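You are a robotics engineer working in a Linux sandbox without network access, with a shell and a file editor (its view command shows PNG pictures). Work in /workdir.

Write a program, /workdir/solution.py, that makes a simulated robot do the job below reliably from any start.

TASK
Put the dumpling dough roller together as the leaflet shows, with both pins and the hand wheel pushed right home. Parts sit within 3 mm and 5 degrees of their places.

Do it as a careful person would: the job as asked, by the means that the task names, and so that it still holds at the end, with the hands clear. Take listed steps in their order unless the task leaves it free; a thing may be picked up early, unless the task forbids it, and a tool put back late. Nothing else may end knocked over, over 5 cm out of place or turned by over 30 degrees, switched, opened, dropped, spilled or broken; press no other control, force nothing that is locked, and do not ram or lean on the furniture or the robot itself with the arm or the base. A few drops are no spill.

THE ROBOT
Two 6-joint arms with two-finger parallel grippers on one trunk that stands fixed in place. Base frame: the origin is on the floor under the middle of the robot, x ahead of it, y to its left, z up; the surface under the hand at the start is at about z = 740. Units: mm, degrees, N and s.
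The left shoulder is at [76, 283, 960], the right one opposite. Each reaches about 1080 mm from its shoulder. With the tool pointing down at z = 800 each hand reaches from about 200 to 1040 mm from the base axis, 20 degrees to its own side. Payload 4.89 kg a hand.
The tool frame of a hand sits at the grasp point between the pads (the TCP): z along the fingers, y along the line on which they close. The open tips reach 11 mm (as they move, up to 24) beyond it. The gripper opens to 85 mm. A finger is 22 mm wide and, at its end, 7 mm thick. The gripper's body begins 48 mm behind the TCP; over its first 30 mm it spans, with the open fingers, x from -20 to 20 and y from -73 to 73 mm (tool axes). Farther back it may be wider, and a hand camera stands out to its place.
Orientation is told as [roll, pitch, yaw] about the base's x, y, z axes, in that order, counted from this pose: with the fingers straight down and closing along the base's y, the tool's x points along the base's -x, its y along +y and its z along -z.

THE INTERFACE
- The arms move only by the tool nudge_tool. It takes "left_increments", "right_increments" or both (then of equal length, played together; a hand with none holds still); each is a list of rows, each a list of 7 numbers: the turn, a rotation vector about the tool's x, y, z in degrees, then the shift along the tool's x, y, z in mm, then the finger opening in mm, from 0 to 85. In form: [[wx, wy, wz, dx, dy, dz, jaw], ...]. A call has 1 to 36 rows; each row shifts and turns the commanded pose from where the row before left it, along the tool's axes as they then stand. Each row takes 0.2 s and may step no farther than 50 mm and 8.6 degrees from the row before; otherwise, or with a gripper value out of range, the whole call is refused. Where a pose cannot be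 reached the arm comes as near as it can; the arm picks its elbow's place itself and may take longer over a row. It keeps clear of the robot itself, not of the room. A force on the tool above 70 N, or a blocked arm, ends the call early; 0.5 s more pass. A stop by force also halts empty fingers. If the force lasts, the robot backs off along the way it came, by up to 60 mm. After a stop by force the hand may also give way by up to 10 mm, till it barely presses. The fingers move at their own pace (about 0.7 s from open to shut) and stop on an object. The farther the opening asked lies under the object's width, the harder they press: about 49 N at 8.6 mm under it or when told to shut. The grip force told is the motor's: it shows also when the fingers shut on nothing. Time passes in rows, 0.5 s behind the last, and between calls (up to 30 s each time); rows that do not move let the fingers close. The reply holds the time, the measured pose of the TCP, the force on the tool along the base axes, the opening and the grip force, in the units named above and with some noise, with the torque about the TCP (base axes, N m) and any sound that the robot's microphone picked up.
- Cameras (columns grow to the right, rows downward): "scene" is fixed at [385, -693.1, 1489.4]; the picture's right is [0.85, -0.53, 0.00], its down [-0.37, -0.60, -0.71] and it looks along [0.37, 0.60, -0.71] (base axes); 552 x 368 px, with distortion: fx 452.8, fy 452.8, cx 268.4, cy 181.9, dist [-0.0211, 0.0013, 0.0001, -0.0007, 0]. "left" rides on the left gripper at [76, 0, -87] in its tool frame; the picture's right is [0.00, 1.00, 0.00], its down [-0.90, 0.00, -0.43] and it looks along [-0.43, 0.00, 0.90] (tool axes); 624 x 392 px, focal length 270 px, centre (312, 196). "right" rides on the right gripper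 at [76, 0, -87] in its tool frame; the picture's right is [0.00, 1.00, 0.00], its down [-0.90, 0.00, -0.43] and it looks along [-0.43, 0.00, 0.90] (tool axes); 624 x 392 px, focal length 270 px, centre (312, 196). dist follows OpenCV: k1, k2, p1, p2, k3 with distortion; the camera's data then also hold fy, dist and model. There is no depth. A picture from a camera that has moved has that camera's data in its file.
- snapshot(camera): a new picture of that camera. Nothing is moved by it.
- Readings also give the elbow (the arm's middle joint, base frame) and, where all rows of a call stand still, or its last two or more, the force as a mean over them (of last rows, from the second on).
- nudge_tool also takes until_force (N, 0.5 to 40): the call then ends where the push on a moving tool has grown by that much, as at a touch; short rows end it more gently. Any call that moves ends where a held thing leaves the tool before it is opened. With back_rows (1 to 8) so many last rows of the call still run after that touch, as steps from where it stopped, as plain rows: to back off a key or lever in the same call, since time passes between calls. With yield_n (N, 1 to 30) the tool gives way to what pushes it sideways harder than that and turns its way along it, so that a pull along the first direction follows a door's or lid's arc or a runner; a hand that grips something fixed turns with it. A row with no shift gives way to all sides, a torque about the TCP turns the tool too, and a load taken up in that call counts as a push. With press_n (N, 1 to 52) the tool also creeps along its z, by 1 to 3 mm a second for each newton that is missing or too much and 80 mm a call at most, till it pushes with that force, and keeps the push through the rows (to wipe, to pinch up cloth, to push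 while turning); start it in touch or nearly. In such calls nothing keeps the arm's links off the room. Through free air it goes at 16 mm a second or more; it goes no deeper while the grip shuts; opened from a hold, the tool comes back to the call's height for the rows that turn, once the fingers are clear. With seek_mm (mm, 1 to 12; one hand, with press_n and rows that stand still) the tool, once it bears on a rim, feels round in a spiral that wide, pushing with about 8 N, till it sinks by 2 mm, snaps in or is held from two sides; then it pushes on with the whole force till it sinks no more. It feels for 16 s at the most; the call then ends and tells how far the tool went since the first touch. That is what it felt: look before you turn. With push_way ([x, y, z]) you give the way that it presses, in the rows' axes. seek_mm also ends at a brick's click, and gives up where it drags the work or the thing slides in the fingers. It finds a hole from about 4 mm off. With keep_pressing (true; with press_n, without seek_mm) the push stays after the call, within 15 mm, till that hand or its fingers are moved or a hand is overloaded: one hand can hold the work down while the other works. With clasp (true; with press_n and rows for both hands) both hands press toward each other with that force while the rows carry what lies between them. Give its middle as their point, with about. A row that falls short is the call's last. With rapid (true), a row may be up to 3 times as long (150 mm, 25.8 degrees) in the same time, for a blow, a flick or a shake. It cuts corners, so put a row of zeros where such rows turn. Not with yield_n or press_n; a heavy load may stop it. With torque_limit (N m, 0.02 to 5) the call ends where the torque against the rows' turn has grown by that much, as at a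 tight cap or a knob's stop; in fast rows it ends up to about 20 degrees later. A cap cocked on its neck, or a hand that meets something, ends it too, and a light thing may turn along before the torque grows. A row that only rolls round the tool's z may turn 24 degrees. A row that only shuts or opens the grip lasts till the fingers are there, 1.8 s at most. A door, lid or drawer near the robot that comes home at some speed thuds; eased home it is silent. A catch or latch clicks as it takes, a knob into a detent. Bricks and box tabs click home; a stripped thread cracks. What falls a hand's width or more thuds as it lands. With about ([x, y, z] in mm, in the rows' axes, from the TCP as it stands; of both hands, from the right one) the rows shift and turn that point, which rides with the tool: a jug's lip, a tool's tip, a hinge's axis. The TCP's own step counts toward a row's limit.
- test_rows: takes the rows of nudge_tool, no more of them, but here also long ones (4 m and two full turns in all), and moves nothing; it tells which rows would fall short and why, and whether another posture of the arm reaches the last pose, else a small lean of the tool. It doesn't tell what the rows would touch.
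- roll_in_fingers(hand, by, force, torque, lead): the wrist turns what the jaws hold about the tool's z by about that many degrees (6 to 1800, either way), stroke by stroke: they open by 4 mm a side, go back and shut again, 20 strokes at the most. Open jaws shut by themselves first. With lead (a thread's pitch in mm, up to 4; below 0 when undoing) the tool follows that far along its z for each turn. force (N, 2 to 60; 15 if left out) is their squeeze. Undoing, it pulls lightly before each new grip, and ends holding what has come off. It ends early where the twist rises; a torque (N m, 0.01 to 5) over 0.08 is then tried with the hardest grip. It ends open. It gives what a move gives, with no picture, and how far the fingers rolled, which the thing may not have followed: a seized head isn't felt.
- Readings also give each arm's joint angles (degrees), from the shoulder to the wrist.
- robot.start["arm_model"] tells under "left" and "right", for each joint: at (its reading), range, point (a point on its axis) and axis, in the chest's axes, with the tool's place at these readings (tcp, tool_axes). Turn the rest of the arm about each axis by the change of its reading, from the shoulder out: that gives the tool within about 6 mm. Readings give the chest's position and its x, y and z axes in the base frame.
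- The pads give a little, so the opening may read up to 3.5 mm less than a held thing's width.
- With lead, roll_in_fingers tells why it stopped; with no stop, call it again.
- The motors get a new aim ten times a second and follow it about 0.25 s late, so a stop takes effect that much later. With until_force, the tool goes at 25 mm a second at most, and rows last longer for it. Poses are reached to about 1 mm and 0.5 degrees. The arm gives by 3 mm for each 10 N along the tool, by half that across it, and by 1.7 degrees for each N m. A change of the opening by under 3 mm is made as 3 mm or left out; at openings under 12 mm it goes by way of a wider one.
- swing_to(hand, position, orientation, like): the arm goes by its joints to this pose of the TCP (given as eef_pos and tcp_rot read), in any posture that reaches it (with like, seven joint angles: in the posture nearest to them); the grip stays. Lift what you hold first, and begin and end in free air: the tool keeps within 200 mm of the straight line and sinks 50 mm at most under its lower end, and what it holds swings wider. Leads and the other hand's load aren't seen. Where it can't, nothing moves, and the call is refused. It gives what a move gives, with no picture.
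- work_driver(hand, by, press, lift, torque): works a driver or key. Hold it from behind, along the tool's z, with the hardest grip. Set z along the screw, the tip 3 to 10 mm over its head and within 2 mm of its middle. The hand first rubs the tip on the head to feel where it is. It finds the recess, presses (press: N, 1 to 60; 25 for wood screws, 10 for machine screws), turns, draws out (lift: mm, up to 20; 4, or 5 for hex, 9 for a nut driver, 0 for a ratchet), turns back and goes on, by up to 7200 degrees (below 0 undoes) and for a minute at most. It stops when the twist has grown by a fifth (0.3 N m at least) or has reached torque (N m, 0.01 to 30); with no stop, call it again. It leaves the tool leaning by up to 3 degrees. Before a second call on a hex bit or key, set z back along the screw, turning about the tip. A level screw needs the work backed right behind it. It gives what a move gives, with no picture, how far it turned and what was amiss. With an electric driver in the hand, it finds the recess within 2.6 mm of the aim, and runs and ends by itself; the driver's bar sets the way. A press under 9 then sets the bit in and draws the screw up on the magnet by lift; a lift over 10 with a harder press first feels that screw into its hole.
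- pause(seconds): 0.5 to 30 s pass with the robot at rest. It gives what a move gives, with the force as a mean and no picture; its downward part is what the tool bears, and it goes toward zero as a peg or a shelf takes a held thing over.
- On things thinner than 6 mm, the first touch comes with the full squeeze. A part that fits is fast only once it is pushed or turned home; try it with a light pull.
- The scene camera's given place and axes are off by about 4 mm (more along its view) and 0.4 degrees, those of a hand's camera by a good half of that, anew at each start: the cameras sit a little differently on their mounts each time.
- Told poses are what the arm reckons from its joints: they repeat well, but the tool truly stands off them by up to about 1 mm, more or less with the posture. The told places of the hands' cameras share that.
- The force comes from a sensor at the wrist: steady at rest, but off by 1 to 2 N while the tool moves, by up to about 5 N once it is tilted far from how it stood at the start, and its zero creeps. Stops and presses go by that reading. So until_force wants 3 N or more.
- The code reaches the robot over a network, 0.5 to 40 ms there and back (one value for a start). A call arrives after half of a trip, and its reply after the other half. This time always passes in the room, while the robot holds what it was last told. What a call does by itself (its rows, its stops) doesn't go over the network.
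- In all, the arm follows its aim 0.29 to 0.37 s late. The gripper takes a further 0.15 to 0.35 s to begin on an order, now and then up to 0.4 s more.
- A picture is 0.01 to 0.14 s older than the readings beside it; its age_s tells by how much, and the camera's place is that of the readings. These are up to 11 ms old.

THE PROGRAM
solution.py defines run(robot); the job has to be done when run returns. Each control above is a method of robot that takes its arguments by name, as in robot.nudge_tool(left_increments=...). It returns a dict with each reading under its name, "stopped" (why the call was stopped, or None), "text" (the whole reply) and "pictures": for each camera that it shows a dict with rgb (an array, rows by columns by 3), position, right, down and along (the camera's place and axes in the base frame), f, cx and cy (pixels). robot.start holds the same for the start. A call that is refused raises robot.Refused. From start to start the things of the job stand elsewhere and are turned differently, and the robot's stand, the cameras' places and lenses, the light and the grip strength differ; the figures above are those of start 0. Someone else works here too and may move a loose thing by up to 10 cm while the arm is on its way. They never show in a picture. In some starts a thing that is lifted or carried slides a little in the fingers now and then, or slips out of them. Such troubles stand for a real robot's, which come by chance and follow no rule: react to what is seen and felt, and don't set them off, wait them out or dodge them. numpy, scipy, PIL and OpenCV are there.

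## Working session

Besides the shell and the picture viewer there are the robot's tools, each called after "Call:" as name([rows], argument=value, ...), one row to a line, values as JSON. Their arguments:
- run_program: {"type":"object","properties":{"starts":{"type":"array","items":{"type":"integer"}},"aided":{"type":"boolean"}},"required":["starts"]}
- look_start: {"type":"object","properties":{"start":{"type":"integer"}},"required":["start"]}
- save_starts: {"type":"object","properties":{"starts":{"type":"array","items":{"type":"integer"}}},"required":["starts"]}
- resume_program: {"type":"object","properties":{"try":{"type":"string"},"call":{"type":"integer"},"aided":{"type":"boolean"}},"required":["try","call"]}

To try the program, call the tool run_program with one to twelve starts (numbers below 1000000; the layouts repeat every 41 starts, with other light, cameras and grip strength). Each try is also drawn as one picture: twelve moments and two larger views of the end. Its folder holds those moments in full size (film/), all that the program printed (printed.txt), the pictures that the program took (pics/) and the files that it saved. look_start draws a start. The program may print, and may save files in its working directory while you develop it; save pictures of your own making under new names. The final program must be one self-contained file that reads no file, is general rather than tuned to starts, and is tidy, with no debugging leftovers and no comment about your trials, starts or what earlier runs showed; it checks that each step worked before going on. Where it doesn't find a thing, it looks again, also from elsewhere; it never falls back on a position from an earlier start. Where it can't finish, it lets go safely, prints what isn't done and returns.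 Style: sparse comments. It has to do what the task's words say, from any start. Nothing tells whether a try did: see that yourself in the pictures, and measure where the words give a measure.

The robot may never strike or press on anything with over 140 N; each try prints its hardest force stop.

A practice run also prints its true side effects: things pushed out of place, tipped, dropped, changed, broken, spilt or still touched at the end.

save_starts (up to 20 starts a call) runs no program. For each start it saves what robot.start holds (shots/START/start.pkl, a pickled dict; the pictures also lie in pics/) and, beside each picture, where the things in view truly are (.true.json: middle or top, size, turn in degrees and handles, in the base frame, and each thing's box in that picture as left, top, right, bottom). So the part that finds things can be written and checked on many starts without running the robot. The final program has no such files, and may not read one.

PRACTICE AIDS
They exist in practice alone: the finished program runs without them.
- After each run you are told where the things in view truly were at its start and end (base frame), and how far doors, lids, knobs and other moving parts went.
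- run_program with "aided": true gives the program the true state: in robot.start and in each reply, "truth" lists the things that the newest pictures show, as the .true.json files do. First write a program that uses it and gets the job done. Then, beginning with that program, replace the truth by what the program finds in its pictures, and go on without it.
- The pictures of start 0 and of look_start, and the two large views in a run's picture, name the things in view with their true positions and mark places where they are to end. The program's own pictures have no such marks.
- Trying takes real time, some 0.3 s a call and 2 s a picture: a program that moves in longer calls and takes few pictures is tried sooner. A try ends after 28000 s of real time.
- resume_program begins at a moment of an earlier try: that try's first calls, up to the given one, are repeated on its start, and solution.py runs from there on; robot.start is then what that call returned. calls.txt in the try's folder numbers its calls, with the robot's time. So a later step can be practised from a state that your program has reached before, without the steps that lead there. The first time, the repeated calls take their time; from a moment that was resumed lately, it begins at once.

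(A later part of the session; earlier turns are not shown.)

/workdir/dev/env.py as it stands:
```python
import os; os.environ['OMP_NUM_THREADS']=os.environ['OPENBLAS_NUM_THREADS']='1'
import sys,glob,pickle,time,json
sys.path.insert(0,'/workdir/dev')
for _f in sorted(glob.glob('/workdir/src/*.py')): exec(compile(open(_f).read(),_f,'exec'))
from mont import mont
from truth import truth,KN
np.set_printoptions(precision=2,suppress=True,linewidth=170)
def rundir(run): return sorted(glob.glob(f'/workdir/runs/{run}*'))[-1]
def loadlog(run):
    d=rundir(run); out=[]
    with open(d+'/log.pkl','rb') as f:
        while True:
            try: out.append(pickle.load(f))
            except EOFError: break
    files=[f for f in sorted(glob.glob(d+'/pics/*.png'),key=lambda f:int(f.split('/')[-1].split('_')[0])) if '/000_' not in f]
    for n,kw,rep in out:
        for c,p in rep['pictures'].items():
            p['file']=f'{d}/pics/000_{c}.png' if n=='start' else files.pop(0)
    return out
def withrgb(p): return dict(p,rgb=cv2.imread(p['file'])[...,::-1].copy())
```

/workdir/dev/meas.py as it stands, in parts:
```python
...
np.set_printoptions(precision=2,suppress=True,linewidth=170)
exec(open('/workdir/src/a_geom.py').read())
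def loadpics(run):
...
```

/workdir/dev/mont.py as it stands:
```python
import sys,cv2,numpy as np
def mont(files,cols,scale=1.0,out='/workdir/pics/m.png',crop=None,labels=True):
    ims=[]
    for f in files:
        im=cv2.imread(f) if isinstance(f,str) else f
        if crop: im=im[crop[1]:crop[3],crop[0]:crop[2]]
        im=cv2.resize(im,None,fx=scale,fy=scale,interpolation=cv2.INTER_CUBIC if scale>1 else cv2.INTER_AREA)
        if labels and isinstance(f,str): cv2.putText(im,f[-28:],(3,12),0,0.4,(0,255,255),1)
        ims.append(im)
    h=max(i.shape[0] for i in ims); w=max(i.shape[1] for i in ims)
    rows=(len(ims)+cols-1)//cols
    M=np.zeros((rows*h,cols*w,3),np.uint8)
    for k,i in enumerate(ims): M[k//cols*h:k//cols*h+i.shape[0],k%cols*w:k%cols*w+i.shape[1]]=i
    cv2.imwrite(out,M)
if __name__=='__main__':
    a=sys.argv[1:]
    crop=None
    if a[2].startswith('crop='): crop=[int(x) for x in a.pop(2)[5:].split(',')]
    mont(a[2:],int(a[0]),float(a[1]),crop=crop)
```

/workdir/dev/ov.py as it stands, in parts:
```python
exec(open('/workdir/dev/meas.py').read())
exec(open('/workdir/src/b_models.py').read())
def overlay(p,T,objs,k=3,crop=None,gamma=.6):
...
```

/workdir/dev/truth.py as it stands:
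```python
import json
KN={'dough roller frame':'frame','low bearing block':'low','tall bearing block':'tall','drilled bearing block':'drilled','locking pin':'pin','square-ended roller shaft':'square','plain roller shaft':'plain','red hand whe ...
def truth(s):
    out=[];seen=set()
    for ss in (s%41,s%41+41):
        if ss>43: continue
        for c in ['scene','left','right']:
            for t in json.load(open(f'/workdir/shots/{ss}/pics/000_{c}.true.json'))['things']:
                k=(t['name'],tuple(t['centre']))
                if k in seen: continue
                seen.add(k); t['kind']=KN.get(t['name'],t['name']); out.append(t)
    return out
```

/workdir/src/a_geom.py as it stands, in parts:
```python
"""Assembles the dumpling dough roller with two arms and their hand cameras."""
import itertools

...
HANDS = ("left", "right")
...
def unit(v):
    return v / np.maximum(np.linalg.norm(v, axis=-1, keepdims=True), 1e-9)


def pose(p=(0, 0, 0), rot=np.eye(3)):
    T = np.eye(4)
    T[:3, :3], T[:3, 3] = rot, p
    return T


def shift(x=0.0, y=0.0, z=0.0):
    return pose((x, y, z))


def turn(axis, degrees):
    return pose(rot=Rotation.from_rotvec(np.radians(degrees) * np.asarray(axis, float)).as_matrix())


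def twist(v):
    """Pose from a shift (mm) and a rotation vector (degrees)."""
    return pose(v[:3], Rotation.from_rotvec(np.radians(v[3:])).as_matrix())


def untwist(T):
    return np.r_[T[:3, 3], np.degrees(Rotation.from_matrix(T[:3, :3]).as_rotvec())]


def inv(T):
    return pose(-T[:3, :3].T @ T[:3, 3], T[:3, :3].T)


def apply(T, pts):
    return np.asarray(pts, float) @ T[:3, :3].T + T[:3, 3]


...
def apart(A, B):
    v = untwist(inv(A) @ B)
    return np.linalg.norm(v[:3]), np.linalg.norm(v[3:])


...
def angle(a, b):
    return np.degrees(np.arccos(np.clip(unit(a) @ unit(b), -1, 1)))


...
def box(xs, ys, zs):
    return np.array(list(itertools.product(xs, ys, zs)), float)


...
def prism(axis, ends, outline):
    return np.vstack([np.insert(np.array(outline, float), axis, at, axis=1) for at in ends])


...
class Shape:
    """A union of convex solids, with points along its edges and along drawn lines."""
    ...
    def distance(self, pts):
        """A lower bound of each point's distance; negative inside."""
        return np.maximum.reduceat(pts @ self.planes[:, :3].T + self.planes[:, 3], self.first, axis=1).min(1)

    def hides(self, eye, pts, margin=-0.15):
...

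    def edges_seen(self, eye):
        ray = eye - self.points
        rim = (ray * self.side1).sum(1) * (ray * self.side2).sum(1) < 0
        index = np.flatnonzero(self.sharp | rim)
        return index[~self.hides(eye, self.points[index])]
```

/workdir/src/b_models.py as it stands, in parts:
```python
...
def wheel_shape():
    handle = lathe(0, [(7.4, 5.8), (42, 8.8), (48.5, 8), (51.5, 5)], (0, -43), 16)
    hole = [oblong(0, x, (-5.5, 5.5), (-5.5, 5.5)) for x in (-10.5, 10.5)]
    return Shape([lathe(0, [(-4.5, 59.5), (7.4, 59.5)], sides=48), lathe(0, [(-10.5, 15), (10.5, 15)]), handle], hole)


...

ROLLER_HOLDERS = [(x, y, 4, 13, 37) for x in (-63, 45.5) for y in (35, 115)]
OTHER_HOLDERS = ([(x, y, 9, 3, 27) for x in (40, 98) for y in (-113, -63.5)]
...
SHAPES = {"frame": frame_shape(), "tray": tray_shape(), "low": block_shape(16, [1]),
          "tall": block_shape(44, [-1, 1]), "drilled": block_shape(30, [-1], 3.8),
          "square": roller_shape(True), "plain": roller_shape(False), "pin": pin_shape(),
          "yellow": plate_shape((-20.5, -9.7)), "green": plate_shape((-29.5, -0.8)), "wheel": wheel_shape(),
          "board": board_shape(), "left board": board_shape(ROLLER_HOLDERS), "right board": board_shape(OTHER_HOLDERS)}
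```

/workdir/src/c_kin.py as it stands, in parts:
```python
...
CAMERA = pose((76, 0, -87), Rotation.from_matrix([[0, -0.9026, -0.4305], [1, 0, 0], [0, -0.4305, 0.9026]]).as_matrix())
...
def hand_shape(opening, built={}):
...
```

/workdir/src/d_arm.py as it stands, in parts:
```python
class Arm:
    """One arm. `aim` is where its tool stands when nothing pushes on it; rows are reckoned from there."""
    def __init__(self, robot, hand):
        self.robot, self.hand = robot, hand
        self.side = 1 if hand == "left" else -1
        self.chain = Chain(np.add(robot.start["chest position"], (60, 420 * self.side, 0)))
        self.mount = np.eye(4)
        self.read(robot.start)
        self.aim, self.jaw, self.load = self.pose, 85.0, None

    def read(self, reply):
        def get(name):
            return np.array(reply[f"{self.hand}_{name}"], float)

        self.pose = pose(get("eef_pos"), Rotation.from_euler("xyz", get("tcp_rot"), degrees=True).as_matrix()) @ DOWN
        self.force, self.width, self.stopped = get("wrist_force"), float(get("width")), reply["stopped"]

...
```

```bash
cd /workdir; python3 - <<'E'
s=open('src/b_models.py').read()
s=s.replace('''ROLLER_HOLDERS =''','''def leaflet_shape():
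    return Shape([prism(0, (-210, 210), [(-96, 0), (51, 265), (97, 0)])], spacing=8.0)


ROLLER_HOLDERS =''')
s=s.replace('''"wheel": wheel_shape(),
''','''"wheel": wheel_shape(),
          "leaflet": leaflet_shape(),
''')
s+='''TABLE = 740.0


class Thing:
    def __init__(self, kind, T):
        self.kind, self.T, self.shape, self.score = kind, T, SHAPES[kind], 0.0

    @property
    def middle(self):
        return apply(self.T, self.shape.middle)
'''
open('src/b_models.py','w').write(s)
E
cat > src/e_see.py <<'E'


# ---------------------------------------------------------------- pictures

def ramp(v, low, high):
    return np.clip((v - low) / (high - low), 0, 1)


def tones(rgb):
    """Per pixel: green against red, green against blue, and brightness, all as logarithms."""
    light = np.log(cv2.GaussianBlur(rgb.astype(np.float32), (0, 0), 0.8) + 6)
    return np.dstack([light[..., 1] - light[..., 0], light[..., 1] - light[..., 2], light.mean(2)])


def table_tone(rgb):
    t = tones(rgb)[:230].reshape(-1, 3)
    green = t[:, 0] + t[:, 1]
    mint = (green > 0.16) & (green < 0.48) & (t[:, 0] > -0.02) & (t[:, 2] > 4.3)
    return np.median(t[mint], 0) if mint.sum() > 500 else np.array([0.15, 0.12, 5.1], np.float32)


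def colour_maps(rgb, reference):
    """How well each pixel fits each material, judged against the table's colour."""
    a, b, light = np.moveaxis(tones(rgb) - reference, 2, 0)
    mint = ramp(np.hypot((a + b) / 2.1, a - b), 0.075, 0.04)
    if (mint > 0.9).sum() > 5000:
        light = light - np.median(light[mint > 0.9])
    plain = ramp(a, -0.32, -0.26) * ramp(a, -0.05, -0.09) * ramp(b, 0.24, 0.16)
    brass = ramp(b, 0.2, 0.4) * ramp(a, 0.05, -0.05)
    maps = {"table": mint * ramp(light, -1.5, -1.1),
            "board": ramp(np.hypot(a + 0.125, b + 0.135), 0.085, 0.05) * ramp(light, -0.25, -0.4) * ramp(light, -1.3, -0.9),
            "brass": brass * ramp(b + 1.6 * a, -0.3, -0.1), "wood": ramp(b, 0.1, 0.2) * ramp(b + 1.6 * a, -0.1, -0.3) * ramp(a, -0.9, -0.8),
            "red": ramp(a, -0.55, -0.8) * ramp(b, 0.45, 0.3), "green": ramp(np.minimum(a, b), 0.06, 0.16),
            "pale": plain * np.maximum(ramp(light, -0.5, -0.25), ramp(b, -0.08, -0.04) * ramp(light, -1.2, -0.9)),
            "dark": ramp(b, 0.2, 0.1) * ramp(a, -0.35, -0.25) * ramp(a, 0.1, 0.0) * ramp(light, -0.7, -1.0)}
    maps["ground"] = np.maximum(maps["table"], maps["board"])
    maps["pale or dark"] = np.maximum(maps["pale"], maps["dark"])
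    return {name: (255 * m).astype(np.uint8) for name, m in maps.items()}


def sample(image, uv):
    uv = uv.astype(np.float32)
    flat = uv.reshape(len(uv), -1, 2)
    out = cv2.remap(image, flat[..., 0], flat[..., 1], cv2.INTER_LINEAR)
    return out.reshape(uv.shape[:-1] + image.shape[2:]).astype(np.float32)


class Picture:
    def __init__(self, data, arm):
        self.arm, self.f, self.centre = arm, data["f"], np.array([data["cx"], data["cy"]]) - 0.5
        axes = Rotation.from_matrix(np.array([data["right"], data["down"], data["along"]]).T).as_matrix()
        self.told = pose(data["position"], axes)
        self.tool = self.told @ inv(CAMERA)
        self.error = np.eye(4)
        self.maps = colour_maps(data["rgb"], arm.tone)
        soft = np.sqrt(data["rgb"].astype(np.float32) + 4) / 2
        self.slopes = cv2.Scharr(soft, -1, 1, 0), cv2.Scharr(soft, -1, 0, 1)
        self.clear = 255 - self.cover([(hand_shape(arm.width), self.tool)], 5 if arm.calibrated else 12)
        self.clear[:4], self.clear[-4:], self.clear[:, :4], self.clear[:, -4:] = 0, 0, 0, 0

    @property
    def T(self):
        return self.told @ self.arm.mount @ self.error

    def project(self, pts):
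        c = apply(inv(self.T), pts)
        return np.where(c[..., 2:] > 15, c[..., :2] / np.maximum(c[..., 2:], 15) * self.f + self.centre, -1e4)

    def cover(self, bodies, grow):
        mask = np.zeros(self.maps["table"].shape, np.uint8)
        for shape, T in bodies:
            for solid in shape.solids:
                c = apply(inv(self.T) @ T, solid)
                front, back = c[c[:, 2] > 20][:, None], c[c[:, 2] <= 20][None]
                if front.size:
                    cut = front + (back - front) * (front[..., 2:] - 20) / (front[..., 2:] - back[..., 2:])
                    c = np.vstack([front[:, 0], cut.reshape(-1, 3)])
                    cv2.fillConvexPoly(mask, cv2.convexHull((c[:, :2] / c[:, 2:] * self.f + self.centre).astype(np.int32)), 255)
        return cv2.dilate(mask, cv2.getStructuringElement(cv2.MORPH_ELLIPSE, (2 * grow + 1,) * 2))

    def shows(self, pts, others):
        """Which points lie in the picture, hidden neither by the hand nor by the other things."""
        if not len(pts):
            return np.zeros(0, bool)
        seen = sample(self.clear, self.project(pts)) > 250
        eye = self.T[:3, 3]
        rays = unit(pts - eye)
        for thing in others:
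            to = thing.middle - eye
            near = seen & (to @ to - np.maximum(rays @ to, 0) ** 2 < thing.shape.radius ** 2)
            if near.any():
                back = inv(thing.T)
                seen[near] = ~thing.shape.hides(apply(back, eye), apply(back, pts[near]))
        return seen

    def edges(self, thing, others, outline=False):
        """The thing's edge points in view: place, pixel, outward normal, and whether they are on its outline."""
        shape, eye = thing.shape, self.T[:3, 3]
        span = np.linalg.norm(thing.middle - eye)
        own_eye = apply(inv(thing.T), eye)
        if np.abs(self.project(thing.middle) - self.centre).max() > 330 + 600 * shape.radius / span and span > 2 * shape.radius:
            return None
        index = np.flatnonzero(shape.rim(own_eye) | shape.sharp & (not outline))
        index = index[np.linspace(0, len(index) - 1, min(len(index), int(90000 / span * np.sqrt(shape.radius / 25)))).astype(int)]
        index = index[self.shows(apply(thing.T, shape.points[index]), others)]
        index = index[~shape.hides(own_eye, shape.points[index])]
        if len(index) < 6:
            return None
        rot, pts = thing.T[:3, :3], apply(thing.T, shape.points[index])
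        uv = self.project(pts)
        normal = unit(self.project(pts + 0.1 * shape.tangents[index] @ rot.T) - uv)[:, ::-1] * (-1, 1)
        out = self.project(pts + 0.1 * (shape.side1[index] + shape.side2[index]) @ rot.T) - uv
        normal *= np.where((out * normal).sum(1) < 0, -1, 1)[:, None]
        return pts, uv, normal, shape.rim(own_eye)[index]

    def contrast(self, uv, normal, steps):
        """The strength of picture edges that cross the normals, at these steps along them."""
        at = uv[:, None] + steps[:, None] * normal[:, None]
        gx, gy = (sample(s, at) for s in self.slopes)
        nx, ny = normal[:, 0, None, None], normal[:, 1, None, None]
        across, along = np.linalg.norm(gx * nx + gy * ny, axis=2), np.linalg.norm(gy * nx - gx * ny, axis=2)
        return across, ramp(across / (along + 1e-3), 1.2, 2.5)

    def offsets(self, uv, normal, reach, colour=None):
        """Where the nearest edge (or border of a colour) lies along each normal, and how sure that is."""
        steps = np.arange(-reach - 0.5, reach + 0.6, 0.5)
        if colour:
            line = sample(self.maps[colour], uv[:, None] + np.r_[steps[:5] - 2.5, steps, steps[-5:] + 2.5][:, None] * normal[:, None])
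            strength = ndimage.correlate1d(line, np.array([1, 1, 1, 1, 1, 0, -1, -1, -1, -1, -1]) / 60, axis=1)[:, 5:-5]
            square = np.ones_like(strength)
        else:
            strength, square = self.contrast(uv, normal, steps)
        left, mid, right = strength[:, :-2], strength[:, 1:-1], strength[:, 2:]
        merit = (mid >= left) * (mid > right) * mid * square[:, 1:-1] * np.exp(-1.4 * (steps[1:-1] / reach) ** 2)
        best = np.arange(len(uv)), merit.argmax(1)
        bend = np.minimum(left[best] - 2 * mid[best] + right[best], -1e-6)
        found = steps[1:-1][best[1]] + np.clip(0.25 * (left[best] - right[best]) / bend, -0.5, 0.5)
        return found, ramp(mid[best], 3, 12) * square[:, 1:-1][best] * (merit[best] > 0)


# ---------------------------------------------------------------- fitting models to pictures

COLOURS = {"frame": "pale", "leaflet": "pale", "board": "board", "left board": "board", "right board": "board",
           "tray": "pale", "square": "pale", "plain": "pale", "pin": "pale", "low": "brass", "tall": "brass",
           "drilled": "brass", "yellow": "brass", "green": "green", "wheel": "red"}
MARKS = {"frame": (box((-40, -20, 0, 20, 40), (-70, -45), [11.2]), "red"),
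         "pin": (box([0], (-50, -45, -40, -35), [0]), "dark"), "wheel": (box((25, 32, 39, 46), [0], [-43]), "wood")}
FREE, FLAT = (15, 15, 15, 15, 15, 20), (15, 15, 0.7, 0.15, 0.15, 10)


def fit(things, pictures, others=(), spread=FREE, rough=(), fine=(3, 2.5, 2, 2), axes=None, calibrate=False):
    """Moves the things until their edges match the pictures.

    `spread` is how far they may be off (mm, degrees) in `axes`; `rough` and `fine` are the search widths
    in pixels for colour outlines and for edges. With `calibrate` the cameras are adjusted too.
    """
    arms = list(dict.fromkeys(p.arm for p in pictures)) if calibrate else []
    pivots = [pose(t.middle) if axes is None else axes for t in things]
    starts = [inv(pivot) @ t.T for pivot, t in zip(pivots, things)]
    spreads = list(np.broadcast_to(spread, (len(things), 6)))
    if calibrate:
        spreads += [(3, 3, 3, 0.3, 0.3, 0.3)] * len(arms) + [(0.4, 0.4, 0.4, 0.05, 0.05, 0.05)] * len(pictures)
    stiff = 1 / np.concatenate(spreads) ** 2
    state = np.zeros((len(spreads), 6))
    if calibrate:
        state[len(things):] = [untwist(a.mount) for a in arms] + [untwist(p.error) for p in pictures]
    for reach, outline in [(r, True) for r in rough] + [(r, False) for r in fine]:
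        H, g = np.diag(stiff), -stiff * state.ravel()
        for (i, thing), (j, picture) in itertools.product(enumerate(things), enumerate(pictures)):
            seen = picture.edges(thing, [t for t in (*things, *others) if t is not thing], outline)
            if seen is None:
                continue
            pts, uv, normal, _ = seen
            off, sure = picture.offsets(uv, normal, reach, outline and COLOURS[thing.kind])
            weight = sure / (1 + (off / max(reach / 3, 0.6)) ** 2) ** 1.5
            c = apply(inv(picture.T), pts)
            pull = np.c_[normal, -(normal * c[:, :2]).sum(1) / c[:, 2]] * picture.f / c[:, 2:]
            local = pull @ picture.T[:3, :3].T @ pivots[i][:3, :3]
            J = np.c_[local, np.radians(np.cross(apply(inv(pivots[i]), pts) - state[i, :3], local))]
            blocks = [i]
            if calibrate:
                J = np.c_[J, np.tile(-np.c_[pull, np.radians(np.cross(c, pull))], 2)]
                blocks += [len(things) + arms.index(picture.arm), len(things) + len(arms) + j]
            cells = (6 * np.array(blocks)[:, None] + np.arange(6)).ravel()
            H[np.ix_(cells, cells)] += J.T @ (J * weight[:, None])
            g[cells] += J.T @ (weight * off)
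        for row, change in zip(state, np.linalg.solve(H, g).reshape(-1, 6)):
            row[:] = np.r_[row[:3] + change[:3], untwist(twist(change) @ twist(row))[3:]]
        for thing, pivot, start, row in zip(things, pivots, starts, state):
            thing.T = pivot @ twist(row) @ start
        for arm, row in zip(arms, state[len(things):]):
            arm.mount = twist(row)
        for picture, row in zip(pictures, state[len(things) + len(arms):]):
            picture.error = twist(row)


def judge(thing, pictures, others=()):
    """How well the pictures bear the thing out, from 0 to about 1; None where they hardly show it."""
    others = [t for t in others if t is not thing]
    colour, sums = COLOURS[thing.kind], np.zeros((4, 2))
    for picture in pictures:
        seen = picture.edges(thing, others)
        if seen is None:
            continue
        _, uv, normal, rim = seen
        strength, square = picture.contrast(uv, normal, np.array([-0.5, 0, 0.5]))
        sums[0] += (ramp(strength, 3, 12) * square).max(1).sum(), len(uv)
        own = sample(picture.maps[colour], uv[:, None] + np.array([-2, 2.5])[:, None] * normal[:, None]) / 255
        sums[1] += (own[rim, 0] - own[rim, 1]).sum(), rim.sum()
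        for k, (probes, paint) in enumerate([(thing.shape.inside, colour), MARKS.get(thing.kind, (np.zeros((0, 3)), ""))]):
            pts = apply(thing.T, probes)
            pts = pts[picture.shows(pts, others)]
            if len(pts):
                uv = picture.project(pts)
                fill = sample(picture.maps[paint], uv) - sample(picture.maps["table"], uv)
                sums[2 + k] += fill.sum() / 255, len(pts)
    thing.parts = sums[:, 0] / np.maximum(sums[:, 1], 1)
    if sums[0, 1] < 30:
        return None
    return float(thing.parts @ ((0.45, 0.35, 0.2, 0.15) if thing.kind in MARKS else (0.45, 0.35, 0.25, 0)))


# ---------------------------------------------------------------- searching

UPRIGHT, FLIPPED, ON_SIDE, ON_END = np.eye(4), turn(X, 180), turn(Y, 90), turn(X, 90)
RESTS = {"low": [UPRIGHT, FLIPPED, ON_SIDE, ON_END], "drilled": [UPRIGHT, FLIPPED, ON_SIDE, ON_END],
         "tall": [UPRIGHT, ON_SIDE, ON_END], "tray": [UPRIGHT, FLIPPED],
         "wheel": [UPRIGHT, turn(Y, -90), turn(Y, 66)], "yellow": [UPRIGHT, ON_END], "green": [UPRIGHT, ON_END]}
HALF_TURN = [np.eye(4), turn(Z, 180)]
SYMMETRIES = {"low": HALF_TURN, "drilled": HALF_TURN, "tray": HALF_TURN, "yellow": HALF_TURN, "green": HALF_TURN,
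              "board": HALF_TURN, "tall": HALF_TURN + [turn(X, 180), turn(Y, 180)]}


def resting(kind, rest, height=TABLE):
    return shift(z=height - apply(rest, SHAPES[kind].corners)[:, 2].min()) @ rest


class Volume:
    """For the cells of a grid over the table: what colours the pictures show there."""
    CELL, LAYER, LAYERS, BORDER = 4.0, 6.0, 22, 70

    def __init__(self, pictures, known=(), low=(320, -720), high=(1160, 680)):
        self.origin = np.array([*low, TABLE])
        self.size = tuple(int((b - a) / self.CELL) + 1 for a, b in zip(low, high))
        self.pictures, self.fields = pictures, {}
        self.clear = [p.clear & ~p.cover([(t.shape, t.T) for t in known if "board" not in t.kind], 2) for p in pictures]
        self.views = self.gather(lambda p: 255)

    def gather(self, image_of):
        total = np.zeros((self.LAYERS, *self.size), np.float32)
        for picture, clear in zip(self.pictures, self.clear):
            image = clear & image_of(picture)
            P = np.c_[np.diag([picture.f, picture.f, 0])[:, :2], [*picture.centre, 1]] @ (inv(picture.T) @ pose(self.origin))[:3]
            rows, columns = np.ogrid[:self.size[0], :self.size[1]]
            for k in range(self.LAYERS):
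                H = np.c_[P[:, 1] * self.CELL, P[:, 0] * self.CELL, P[:, 2] * (k + 0.5) * self.LAYER + P[:, 3]]
                ahead = H[2, 0] * columns + H[2, 1] * rows + H[2, 2] > 20
                total[k] += ahead * cv2.warpPerspective(image, H, self.size[::-1], flags=cv2.INTER_LINEAR | cv2.WARP_INVERSE_MAP)
        return total / 255

    def field(self, colour):
        """Near 1 where all pictures show that colour, below 0 where some see through to the ground."""
        if colour not in self.fields:
            ground = "table" if colour == "board" else "ground"
            value = (self.gather(lambda p: p.maps[colour]) - 1.5 * self.gather(lambda p: p.maps[ground])) / (self.views + 0.7)
            self.fields[colour] = np.pad(np.maximum(value, -0.5), ((0, 0), (self.BORDER,) * 2, (self.BORDER,) * 2))
        return self.fields[colour]

    def propose(self, kind, rest, heights, count):
        """The likeliest poses of a thing that rests like this."""
        shape = SHAPES[kind]
        field = self.field("pale or dark" if kind == "pin" else COLOURS[kind])
        T = resting(kind, rest, 0)
        inside, beside = (p[p[:, 2] < self.LAYER * (self.LAYERS - 3)] for p in (apply(T, shape.inside), shape.beside(T)))
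        stride = 1 + int(shape.radius // 70)
        likely = cv2.dilate((field.max(0) > 0.3).astype(np.uint8), np.ones((3, 3), np.uint8))
        cells = np.argwhere(likely[::stride, ::stride]) * stride
        cells = cells[((cells >= self.BORDER) & (cells < np.add(self.size, self.BORDER))).all(1)]
        if not len(cells):
            return []
        centres = (cells @ (field.shape[2], 1))[:, None]
        tries = list(itertools.product(np.linspace(0, 360, 4 * int(np.clip(shape.radius / 6, 7, 15)), endpoint=False), heights))

        def probe(pts, yaw, height):
            i, j, k = (apply(shift(z=height) @ turn(Z, yaw), pts) / (self.CELL, self.CELL, self.LAYER) - (0, 0, 0.5)).round().astype(int).T
            return field.ravel()[centres + (np.maximum(k, 0) * field.shape[1] + i) * field.shape[2] + j]

        merit = np.array([probe(inside, *t).mean(1) - 0.7 * np.maximum(probe(beside, *t), 0).mean(1) for t in tries])
        yaws, found = np.array(tries)[:, 0], []
        period = 180 if any(abs(angle((rest @ S @ inv(rest))[:3, 0], -X) + angle((rest @ S @ inv(rest))[:3, 1], -Y)) < 1
                            for S in SYMMETRIES.get(kind, ())) else 360
        while len(found) < count and merit.max() > max(0.1, 0.4 * found[0][0] if found else 0):
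            t, c = np.unravel_index(merit.argmax(), merit.shape)
            at = self.origin + (*(cells[c] - self.BORDER) * self.CELL, tries[t][1])
            found.append((merit[t, c], pose(at) @ turn(Z, yaws[t]) @ T))
            alike = np.abs((yaws - yaws[t] + period / 2) % period - period / 2) < 50
            merit[np.ix_(alike, np.linalg.norm(cells - cells[c], axis=1) * self.CELL < 0.6 * shape.radius)] = 0
        return found
E
python3 - <<'E'
s=open('/workdir/src/a_geom.py').read()
s=s.replace('''    def edges_seen(self, eye):
        ray = eye - self.points
        rim = (ray * self.side1).sum(1) * (ray * self.side2).sum(1) < 0
        index = np.flatnonzero(self.sharp | rim)
        return index[~self.hides(eye, self.points[index])]
''','''    def rim(self, eye):
        ray = eye - self.points
        return (ray * self.side1).sum(1) * (ray * self.side2).sum(1) < 0

    @functools.cached_property
    def inside(self):
        pts = np.random.default_rng(0).uniform(self.low, self.high, (4000, 3))
        return pts[self.distance(pts) < 0][:70]

    def beside(self, T):
        """Points just outside the footprint of the shape when it stands at T."""
        corners, back = apply(T, self.corners), inv(T)
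        pts = np.random.default_rng(0).uniform(corners.min(0) - (14, 14, 0), corners.max(0) + (14, 14, 0), (3000, 3))
        pts = pts[self.distance(apply(back, pts)) < 14]
        return pts[~self.hides(apply(back, 1e5 * Z), apply(back, pts - 300 * Z), 4.0)][:70]
''').replace('import itertools','import functools\nimport itertools')
open('/workdir/src/a_geom.py','w').write(s)
s=open('/workdir/src/d_arm.py').read()
s=s.replace('''        self.mount = np.eye(4)
''','''        self.mount, self.calibrated = np.eye(4), False
        self.tone = table_tone(robot.start["pictures"][hand]["rgb"])
''')
open('/workdir/src/d_arm.py','w').write(s)
E
cat >> dev/env.py <<'E'
class Fake:
    def __init__(s,start): s.start=dict(start,pictures={c:withrgb(p) for c,p in start['pictures'].items()})
def loadpics(run,first=0,last=None,arms=None):
    L=loadlog(run); arms=arms or {h:Arm(Fake(L[0][2]),h) for h in HANDS}; P=[]; k=0
    for n,kw,rep in L[1:]:
        if n=='snapshot':
            (h,p),=rep['pictures'].items()
            if k>=first and (last is None or k<last): P.append(Picture(withrgb(p),arms[h])); P[-1].file=p['file']; P[-1].eef=arms[h].pose
            k+=1
        elif 'left_width' in rep:
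            for a in arms.values(): a.read(rep)
    return arms,P
def draw(p,things,k=2,crop=None,gamma=.7,col=(255,0,255)):
    im=cv2.resize((255*(cv2.imread(p.file)/255.)**gamma).astype(np.uint8),None,fx=k,fy=k,interpolation=cv2.INTER_CUBIC)
    for t in things:
        s=p.edges(t,[o for o in things if o is not t])
        if s is None: continue
        for u,n in zip(s[1],s[2]):
            d=n[::-1]*(1,-1)*.6
            cv2.line(im,tuple(((u-d+.5)*k*8-4).astype(int)),tuple(((u+d+.5)*k*8-4).astype(int)),col,1,cv2.LINE_AA,3)
    return im if crop is None else im[int(crop[1]*k):int(crop[3]*k),int(crop[0]*k):int(crop[2]*k)]
PAL={'table':(60,110,60),'board':(130,70,70),'brass':(0,200,255),'wood':(30,80,150),'red':(0,0,255),'green':(0,255,0),'pale':(255,255,255),'dark':(200,0,200)}
def classes(p): return (np.clip(sum(p.maps[c][...,None]/255.*np.array(v) for c,v in PAL.items()),0,255)*(.3+.7*(p.clear>0))[...,None]).astype(np.uint8)
E
cat > /tmp/t.py <<'E'
exec(open('/workdir/dev/env.py').read())
ims=[]
for s,js in ((1,(0,9)),(13,(5,11)),(35,(7,15))):
    arms,P=loadpics(f'012_start{s}')
    for j in js: ims+=[cv2.imread(P[j].file),classes(P[j])]
mont(ims,4,.75)
E
python3 /tmp/t.py
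```

```text
(no output)
```

View /workdir/pics/m.png

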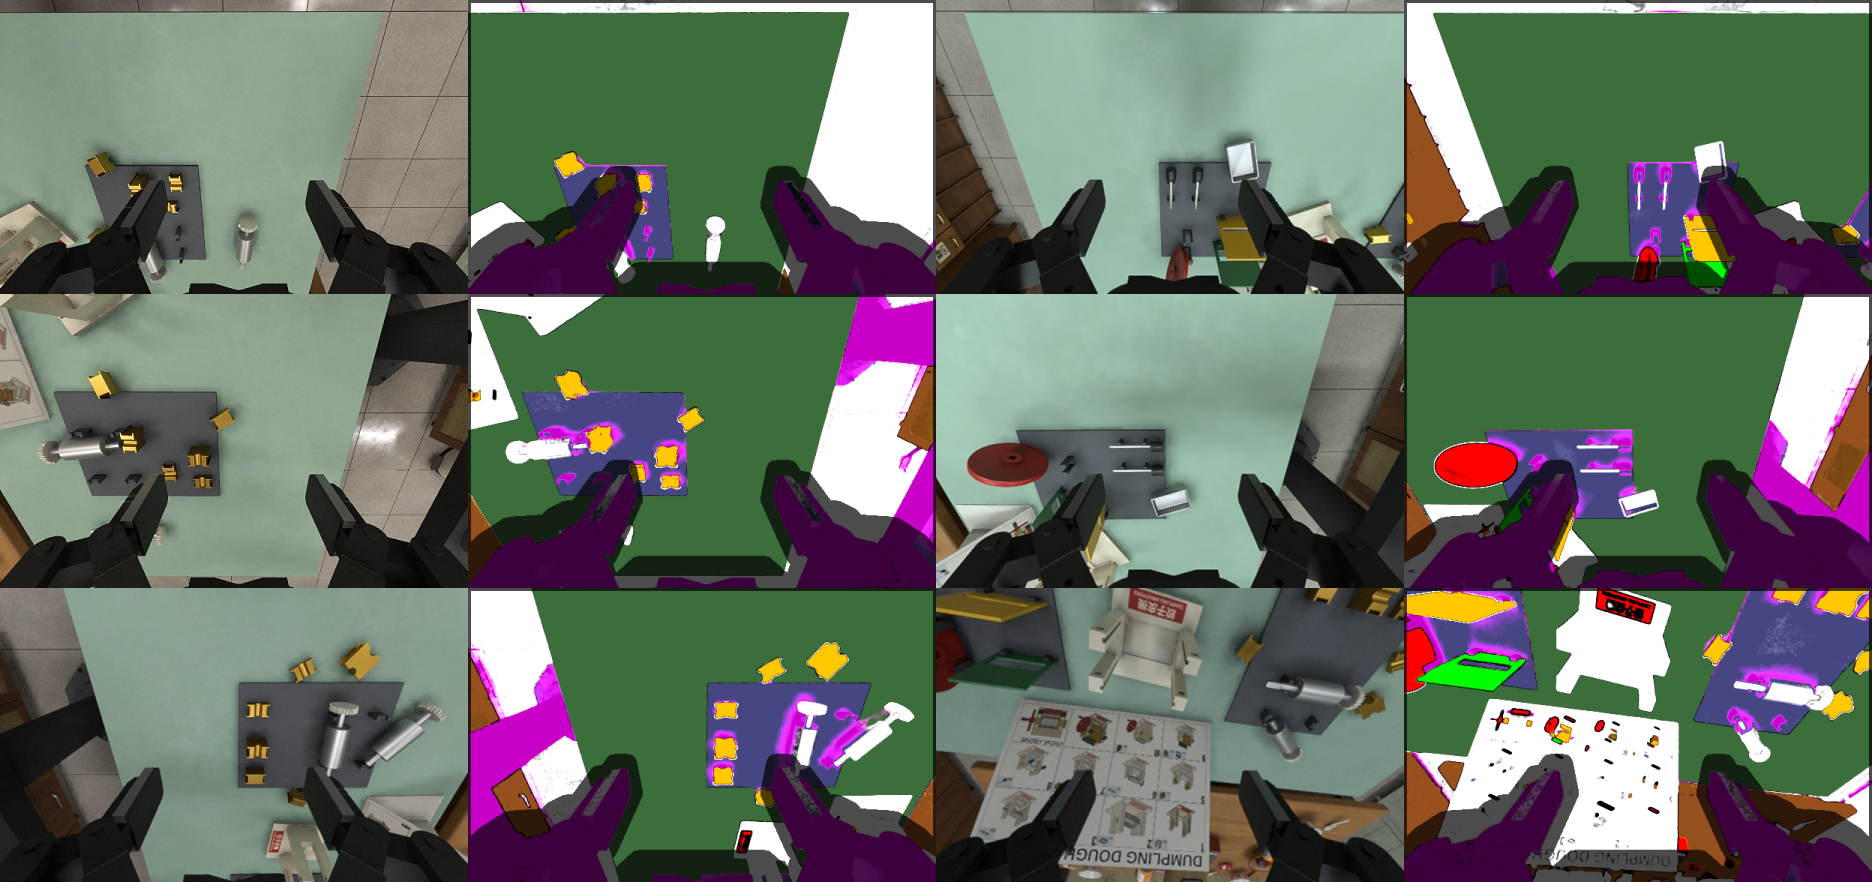

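```bash
cd /workdir; sed -i "s|def rundir(run): .*|def rundir(run): return sorted(glob.glob(f'/workdir/runs/{run}'))[-1]|" dev/env.py
python3 - <<'E'
s=open('/workdir/src/e_see.py').read()
s=s.replace('''    def __init__(self, pictures, known=(), low=(320, -720), high=(1160, 680)):
        self.origin = np.array([*low, TABLE])
        self.size = tuple(int((b - a) / self.CELL) + 1 for a, b in zip(low, high))
        self.pictures, self.fields = pictures, {}
        self.clear = [p.clear & ~p.cover([(t.shape, t.T) for t in known if "board" not in t.kind], 2) for p in pictures]
        self.views = self.gather(lambda p: 255)
''','''    def __init__(self, pictures, known=(), top=None, low=(280, -820), high=(1280, 780)):
        self.origin = np.array([*low, TABLE])
        self.size = tuple(int((b - a) / self.CELL) + 1 for a, b in zip(low, high))
        self.pictures, self.fields = pictures, {}
        self.clear = [p.clear & ~p.cover([(t.shape, t.T) for t in known if "board" not in t.kind], 2) for p in pictures]
        self.views = self.gather(lambda p: 255)
        self.top = self.table_top() if top is None else top
        self.on_table = np.zeros(self.size, np.uint8)
        cv2.fillConvexPoly(self.on_table, ((self.top - low) / self.CELL)[:, ::-1].astype(np.int32), 1)

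    def table_top(self):
        mint = self.gather(lambda p: p.maps["table"])[0] > 0.5 * self.views[0] + 0.3
        patches = ndimage.label(ndimage.binary_opening(mint, iterations=2))[0]
        cells = np.argwhere(np.isin(patches, np.flatnonzero(np.bincount(patches.ravel())[1:] > 1000) + 1))
        return cells[ConvexHull(cells).vertices] * self.CELL + self.origin[:2]
''')
s=s.replace('''            self.fields[colour] = np.pad(np.maximum(value, -0.5), (''','''            self.fields[colour] = np.pad(np.maximum(value, -0.5) * self.on_table, (''')
s+='''

def overlap(a, b):
    """How deep two things reach into each other."""
    if np.linalg.norm(a.middle - b.middle) > a.shape.radius + b.shape.radius:
        return 0.0
    return max(-q.shape.distance(apply(inv(q.T) @ p.T, np.vstack([p.shape.inside, p.shape.skin[::7]]))).min() for p, q in ((a, b), (b, a)))


def clashes(a, b):
    thin = min(np.ptp(t.shape.corners, axis=0).min() for t in (a, b)) < 6 or "tray" in (a.kind, b.kind)
    same = COLOURS[a.kind] == COLOURS[b.kind] and np.linalg.norm(a.middle - b.middle) < 20
    return same or overlap(a, b) > (1.5 if thin and a.kind == b.kind else 3.5)


def best_views(thing, pictures, others, count=5):
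    probes = apply(thing.T, thing.shape.inside[:25])
    worth = np.array([p.shows(probes, others).mean() / np.linalg.norm(p.T[:3, 3] - thing.middle) for p in pictures])
    return [pictures[k] for k in np.argsort(-worth)[:count] if worth[k] > 0.2 * worth.max()]


def settle(thing, pictures, others, rough=(7, 5, 4, 3)):
    """Fits a thing from a rough pose and scores it."""
    others = [t for t in others if t is not thing]
    views = best_views(thing, pictures, others, 9 if thing.shape.radius > 110 else 5)
    fit([thing], views, others, FLAT if thing.shape.radius > 110 else FREE, rough)
    sunk = TABLE - apply(thing.T, thing.shape.corners)[:, 2].min()
    thing.score = (judge(thing, views, others) or 0.0) - 0.05 * max(sunk - 2.5, 0)
    return thing.score


def find(kinds, volume, known, least=0.4):
    """The things of these kinds that best explain the pictures, as far as they are found."""
    tries = []
    for kind in dict.fromkeys(kinds):
        heights = (0,) if SHAPES[kind].radius > 110 else (0, 7, 15) if kind in ("square", "plain", "pin") else (0, 7)
        count = 2 + 2 * sum(COLOURS[k] == COLOURS[kind] for k in kinds)
        tries += [Thing(kind, T) for rest in RESTS.get(kind, [UPRIGHT]) for _, T in volume.propose(kind, rest, heights, count)]
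    for thing in tries:
        settle(thing, volume.pictures, known)
    left, found = list(kinds), []
    while left and tries:
        best = max(tries, key=lambda t: t.score)
        if best.score < least:
            break
        best.rivals = sorted([(round(t.score, 2), t.kind) for t in tries if t is not best and clashes(t, best) and (t.kind != best.kind or apart(t.T, best.T)[1] > 10)])[::-1][:3]
        found.append(best)
        left.remove(best.kind)
        tries = [t for t in tries if t.kind in left and not clashes(t, best)]
        for thing in tries:
            if thing.score > 0.25 and np.linalg.norm(thing.middle - best.middle) < thing.shape.radius + best.shape.radius + 15:
                settle(thing, volume.pictures, known + found, rough=(4, 3))
    return found
'''
open('/workdir/src/e_see.py','w').write(s)
E
cat > dev/surv.py <<'E'
exec(open('/workdir/dev/env.py').read())
s=int(sys.argv[1]); t0=time.time()
arms,P=loadpics(f'012_start{s}'); P=P[1:9]+P[10:]
V=Volume(P); print('vol',time.time()-t0,V.top.min(0),V.top.max(0))
known=[]
for kinds in (['leaflet'],['frame'],['board','board']):
    known+=find(kinds,V,known); print(kinds,time.time()-t0)
for t in known: print(t.kind,untwist(t.T),round(t.score,2),t.parts,t.rivals)
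fit(known,P,[],FLAT,(),(5,4,3,2.5,2,2),calibrate=True)
for t in known: print(t.kind,untwist(t.T),round(judge(t,P,known),2),t.parts)
for h in HANDS: print(h,untwist(arms[h].mount))
print(np.std([untwist(p.error) for p in P],0),time.time()-t0)
mont([draw(P[j],known,1) for j in (2,4,5,10,12,13)],3)
E
python3 dev/surv.py 2
```

```text
vol 1.3400743007659912 [ 316. -676.] [1128.  768.]
['leaflet'] 2.1934542655944824
['frame'] 3.1355087757110596
['board', 'board'] 4.160614013671875
leaflet [1021.33   75.57  741.95   -0.03    0.1   -88.28] 0.81 [0.72 0.73 0.93 0.  ] [(0.35, 'leaflet'), (0.3, 'leaflet'), (0.22, 'leaflet')]
frame [810.11  28.47 742.08  -0.09  -0.16  90.42] 0.64 [0.68 0.32 0.97 0.2 ] [(0.59, 'frame')]
board [745.8  337.76 737.73   0.23   0.    89.8 ] 0.65 [0.8  0.41 0.69 0.  ] []
board [ 745.88 -239.87  737.05   -0.14    0.05  -90.1 ] 0.65 [0.79 0.48 0.68 0.  ] []
leaflet [1022.08   75.91  743.47   -0.15    0.36  -88.37] 0.93 [0.86 0.87 0.93 0.  ]
frame [811.25  30.66 740.29  -0.09  -0.17  90.7 ] 0.72 [0.78 0.38 0.97 0.32]
board [746.52 338.72 737.75   0.15  -0.16  90.  ] 0.76 [0.91 0.51 0.68 0.  ]
board [ 746.05 -240.18  737.22   -0.32   -0.33  -90.16] 0.74 [0.82 0.56 0.69 0.  ]
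left [ 0.21 -0.46  0.86 -0.09  0.38 -0.11]
right [-0.18  0.81 -1.18  0.01 -0.13 -0.16]
[0.17 0.14 0.25 0.02 0.01 0.02] 4.66088604927063
```

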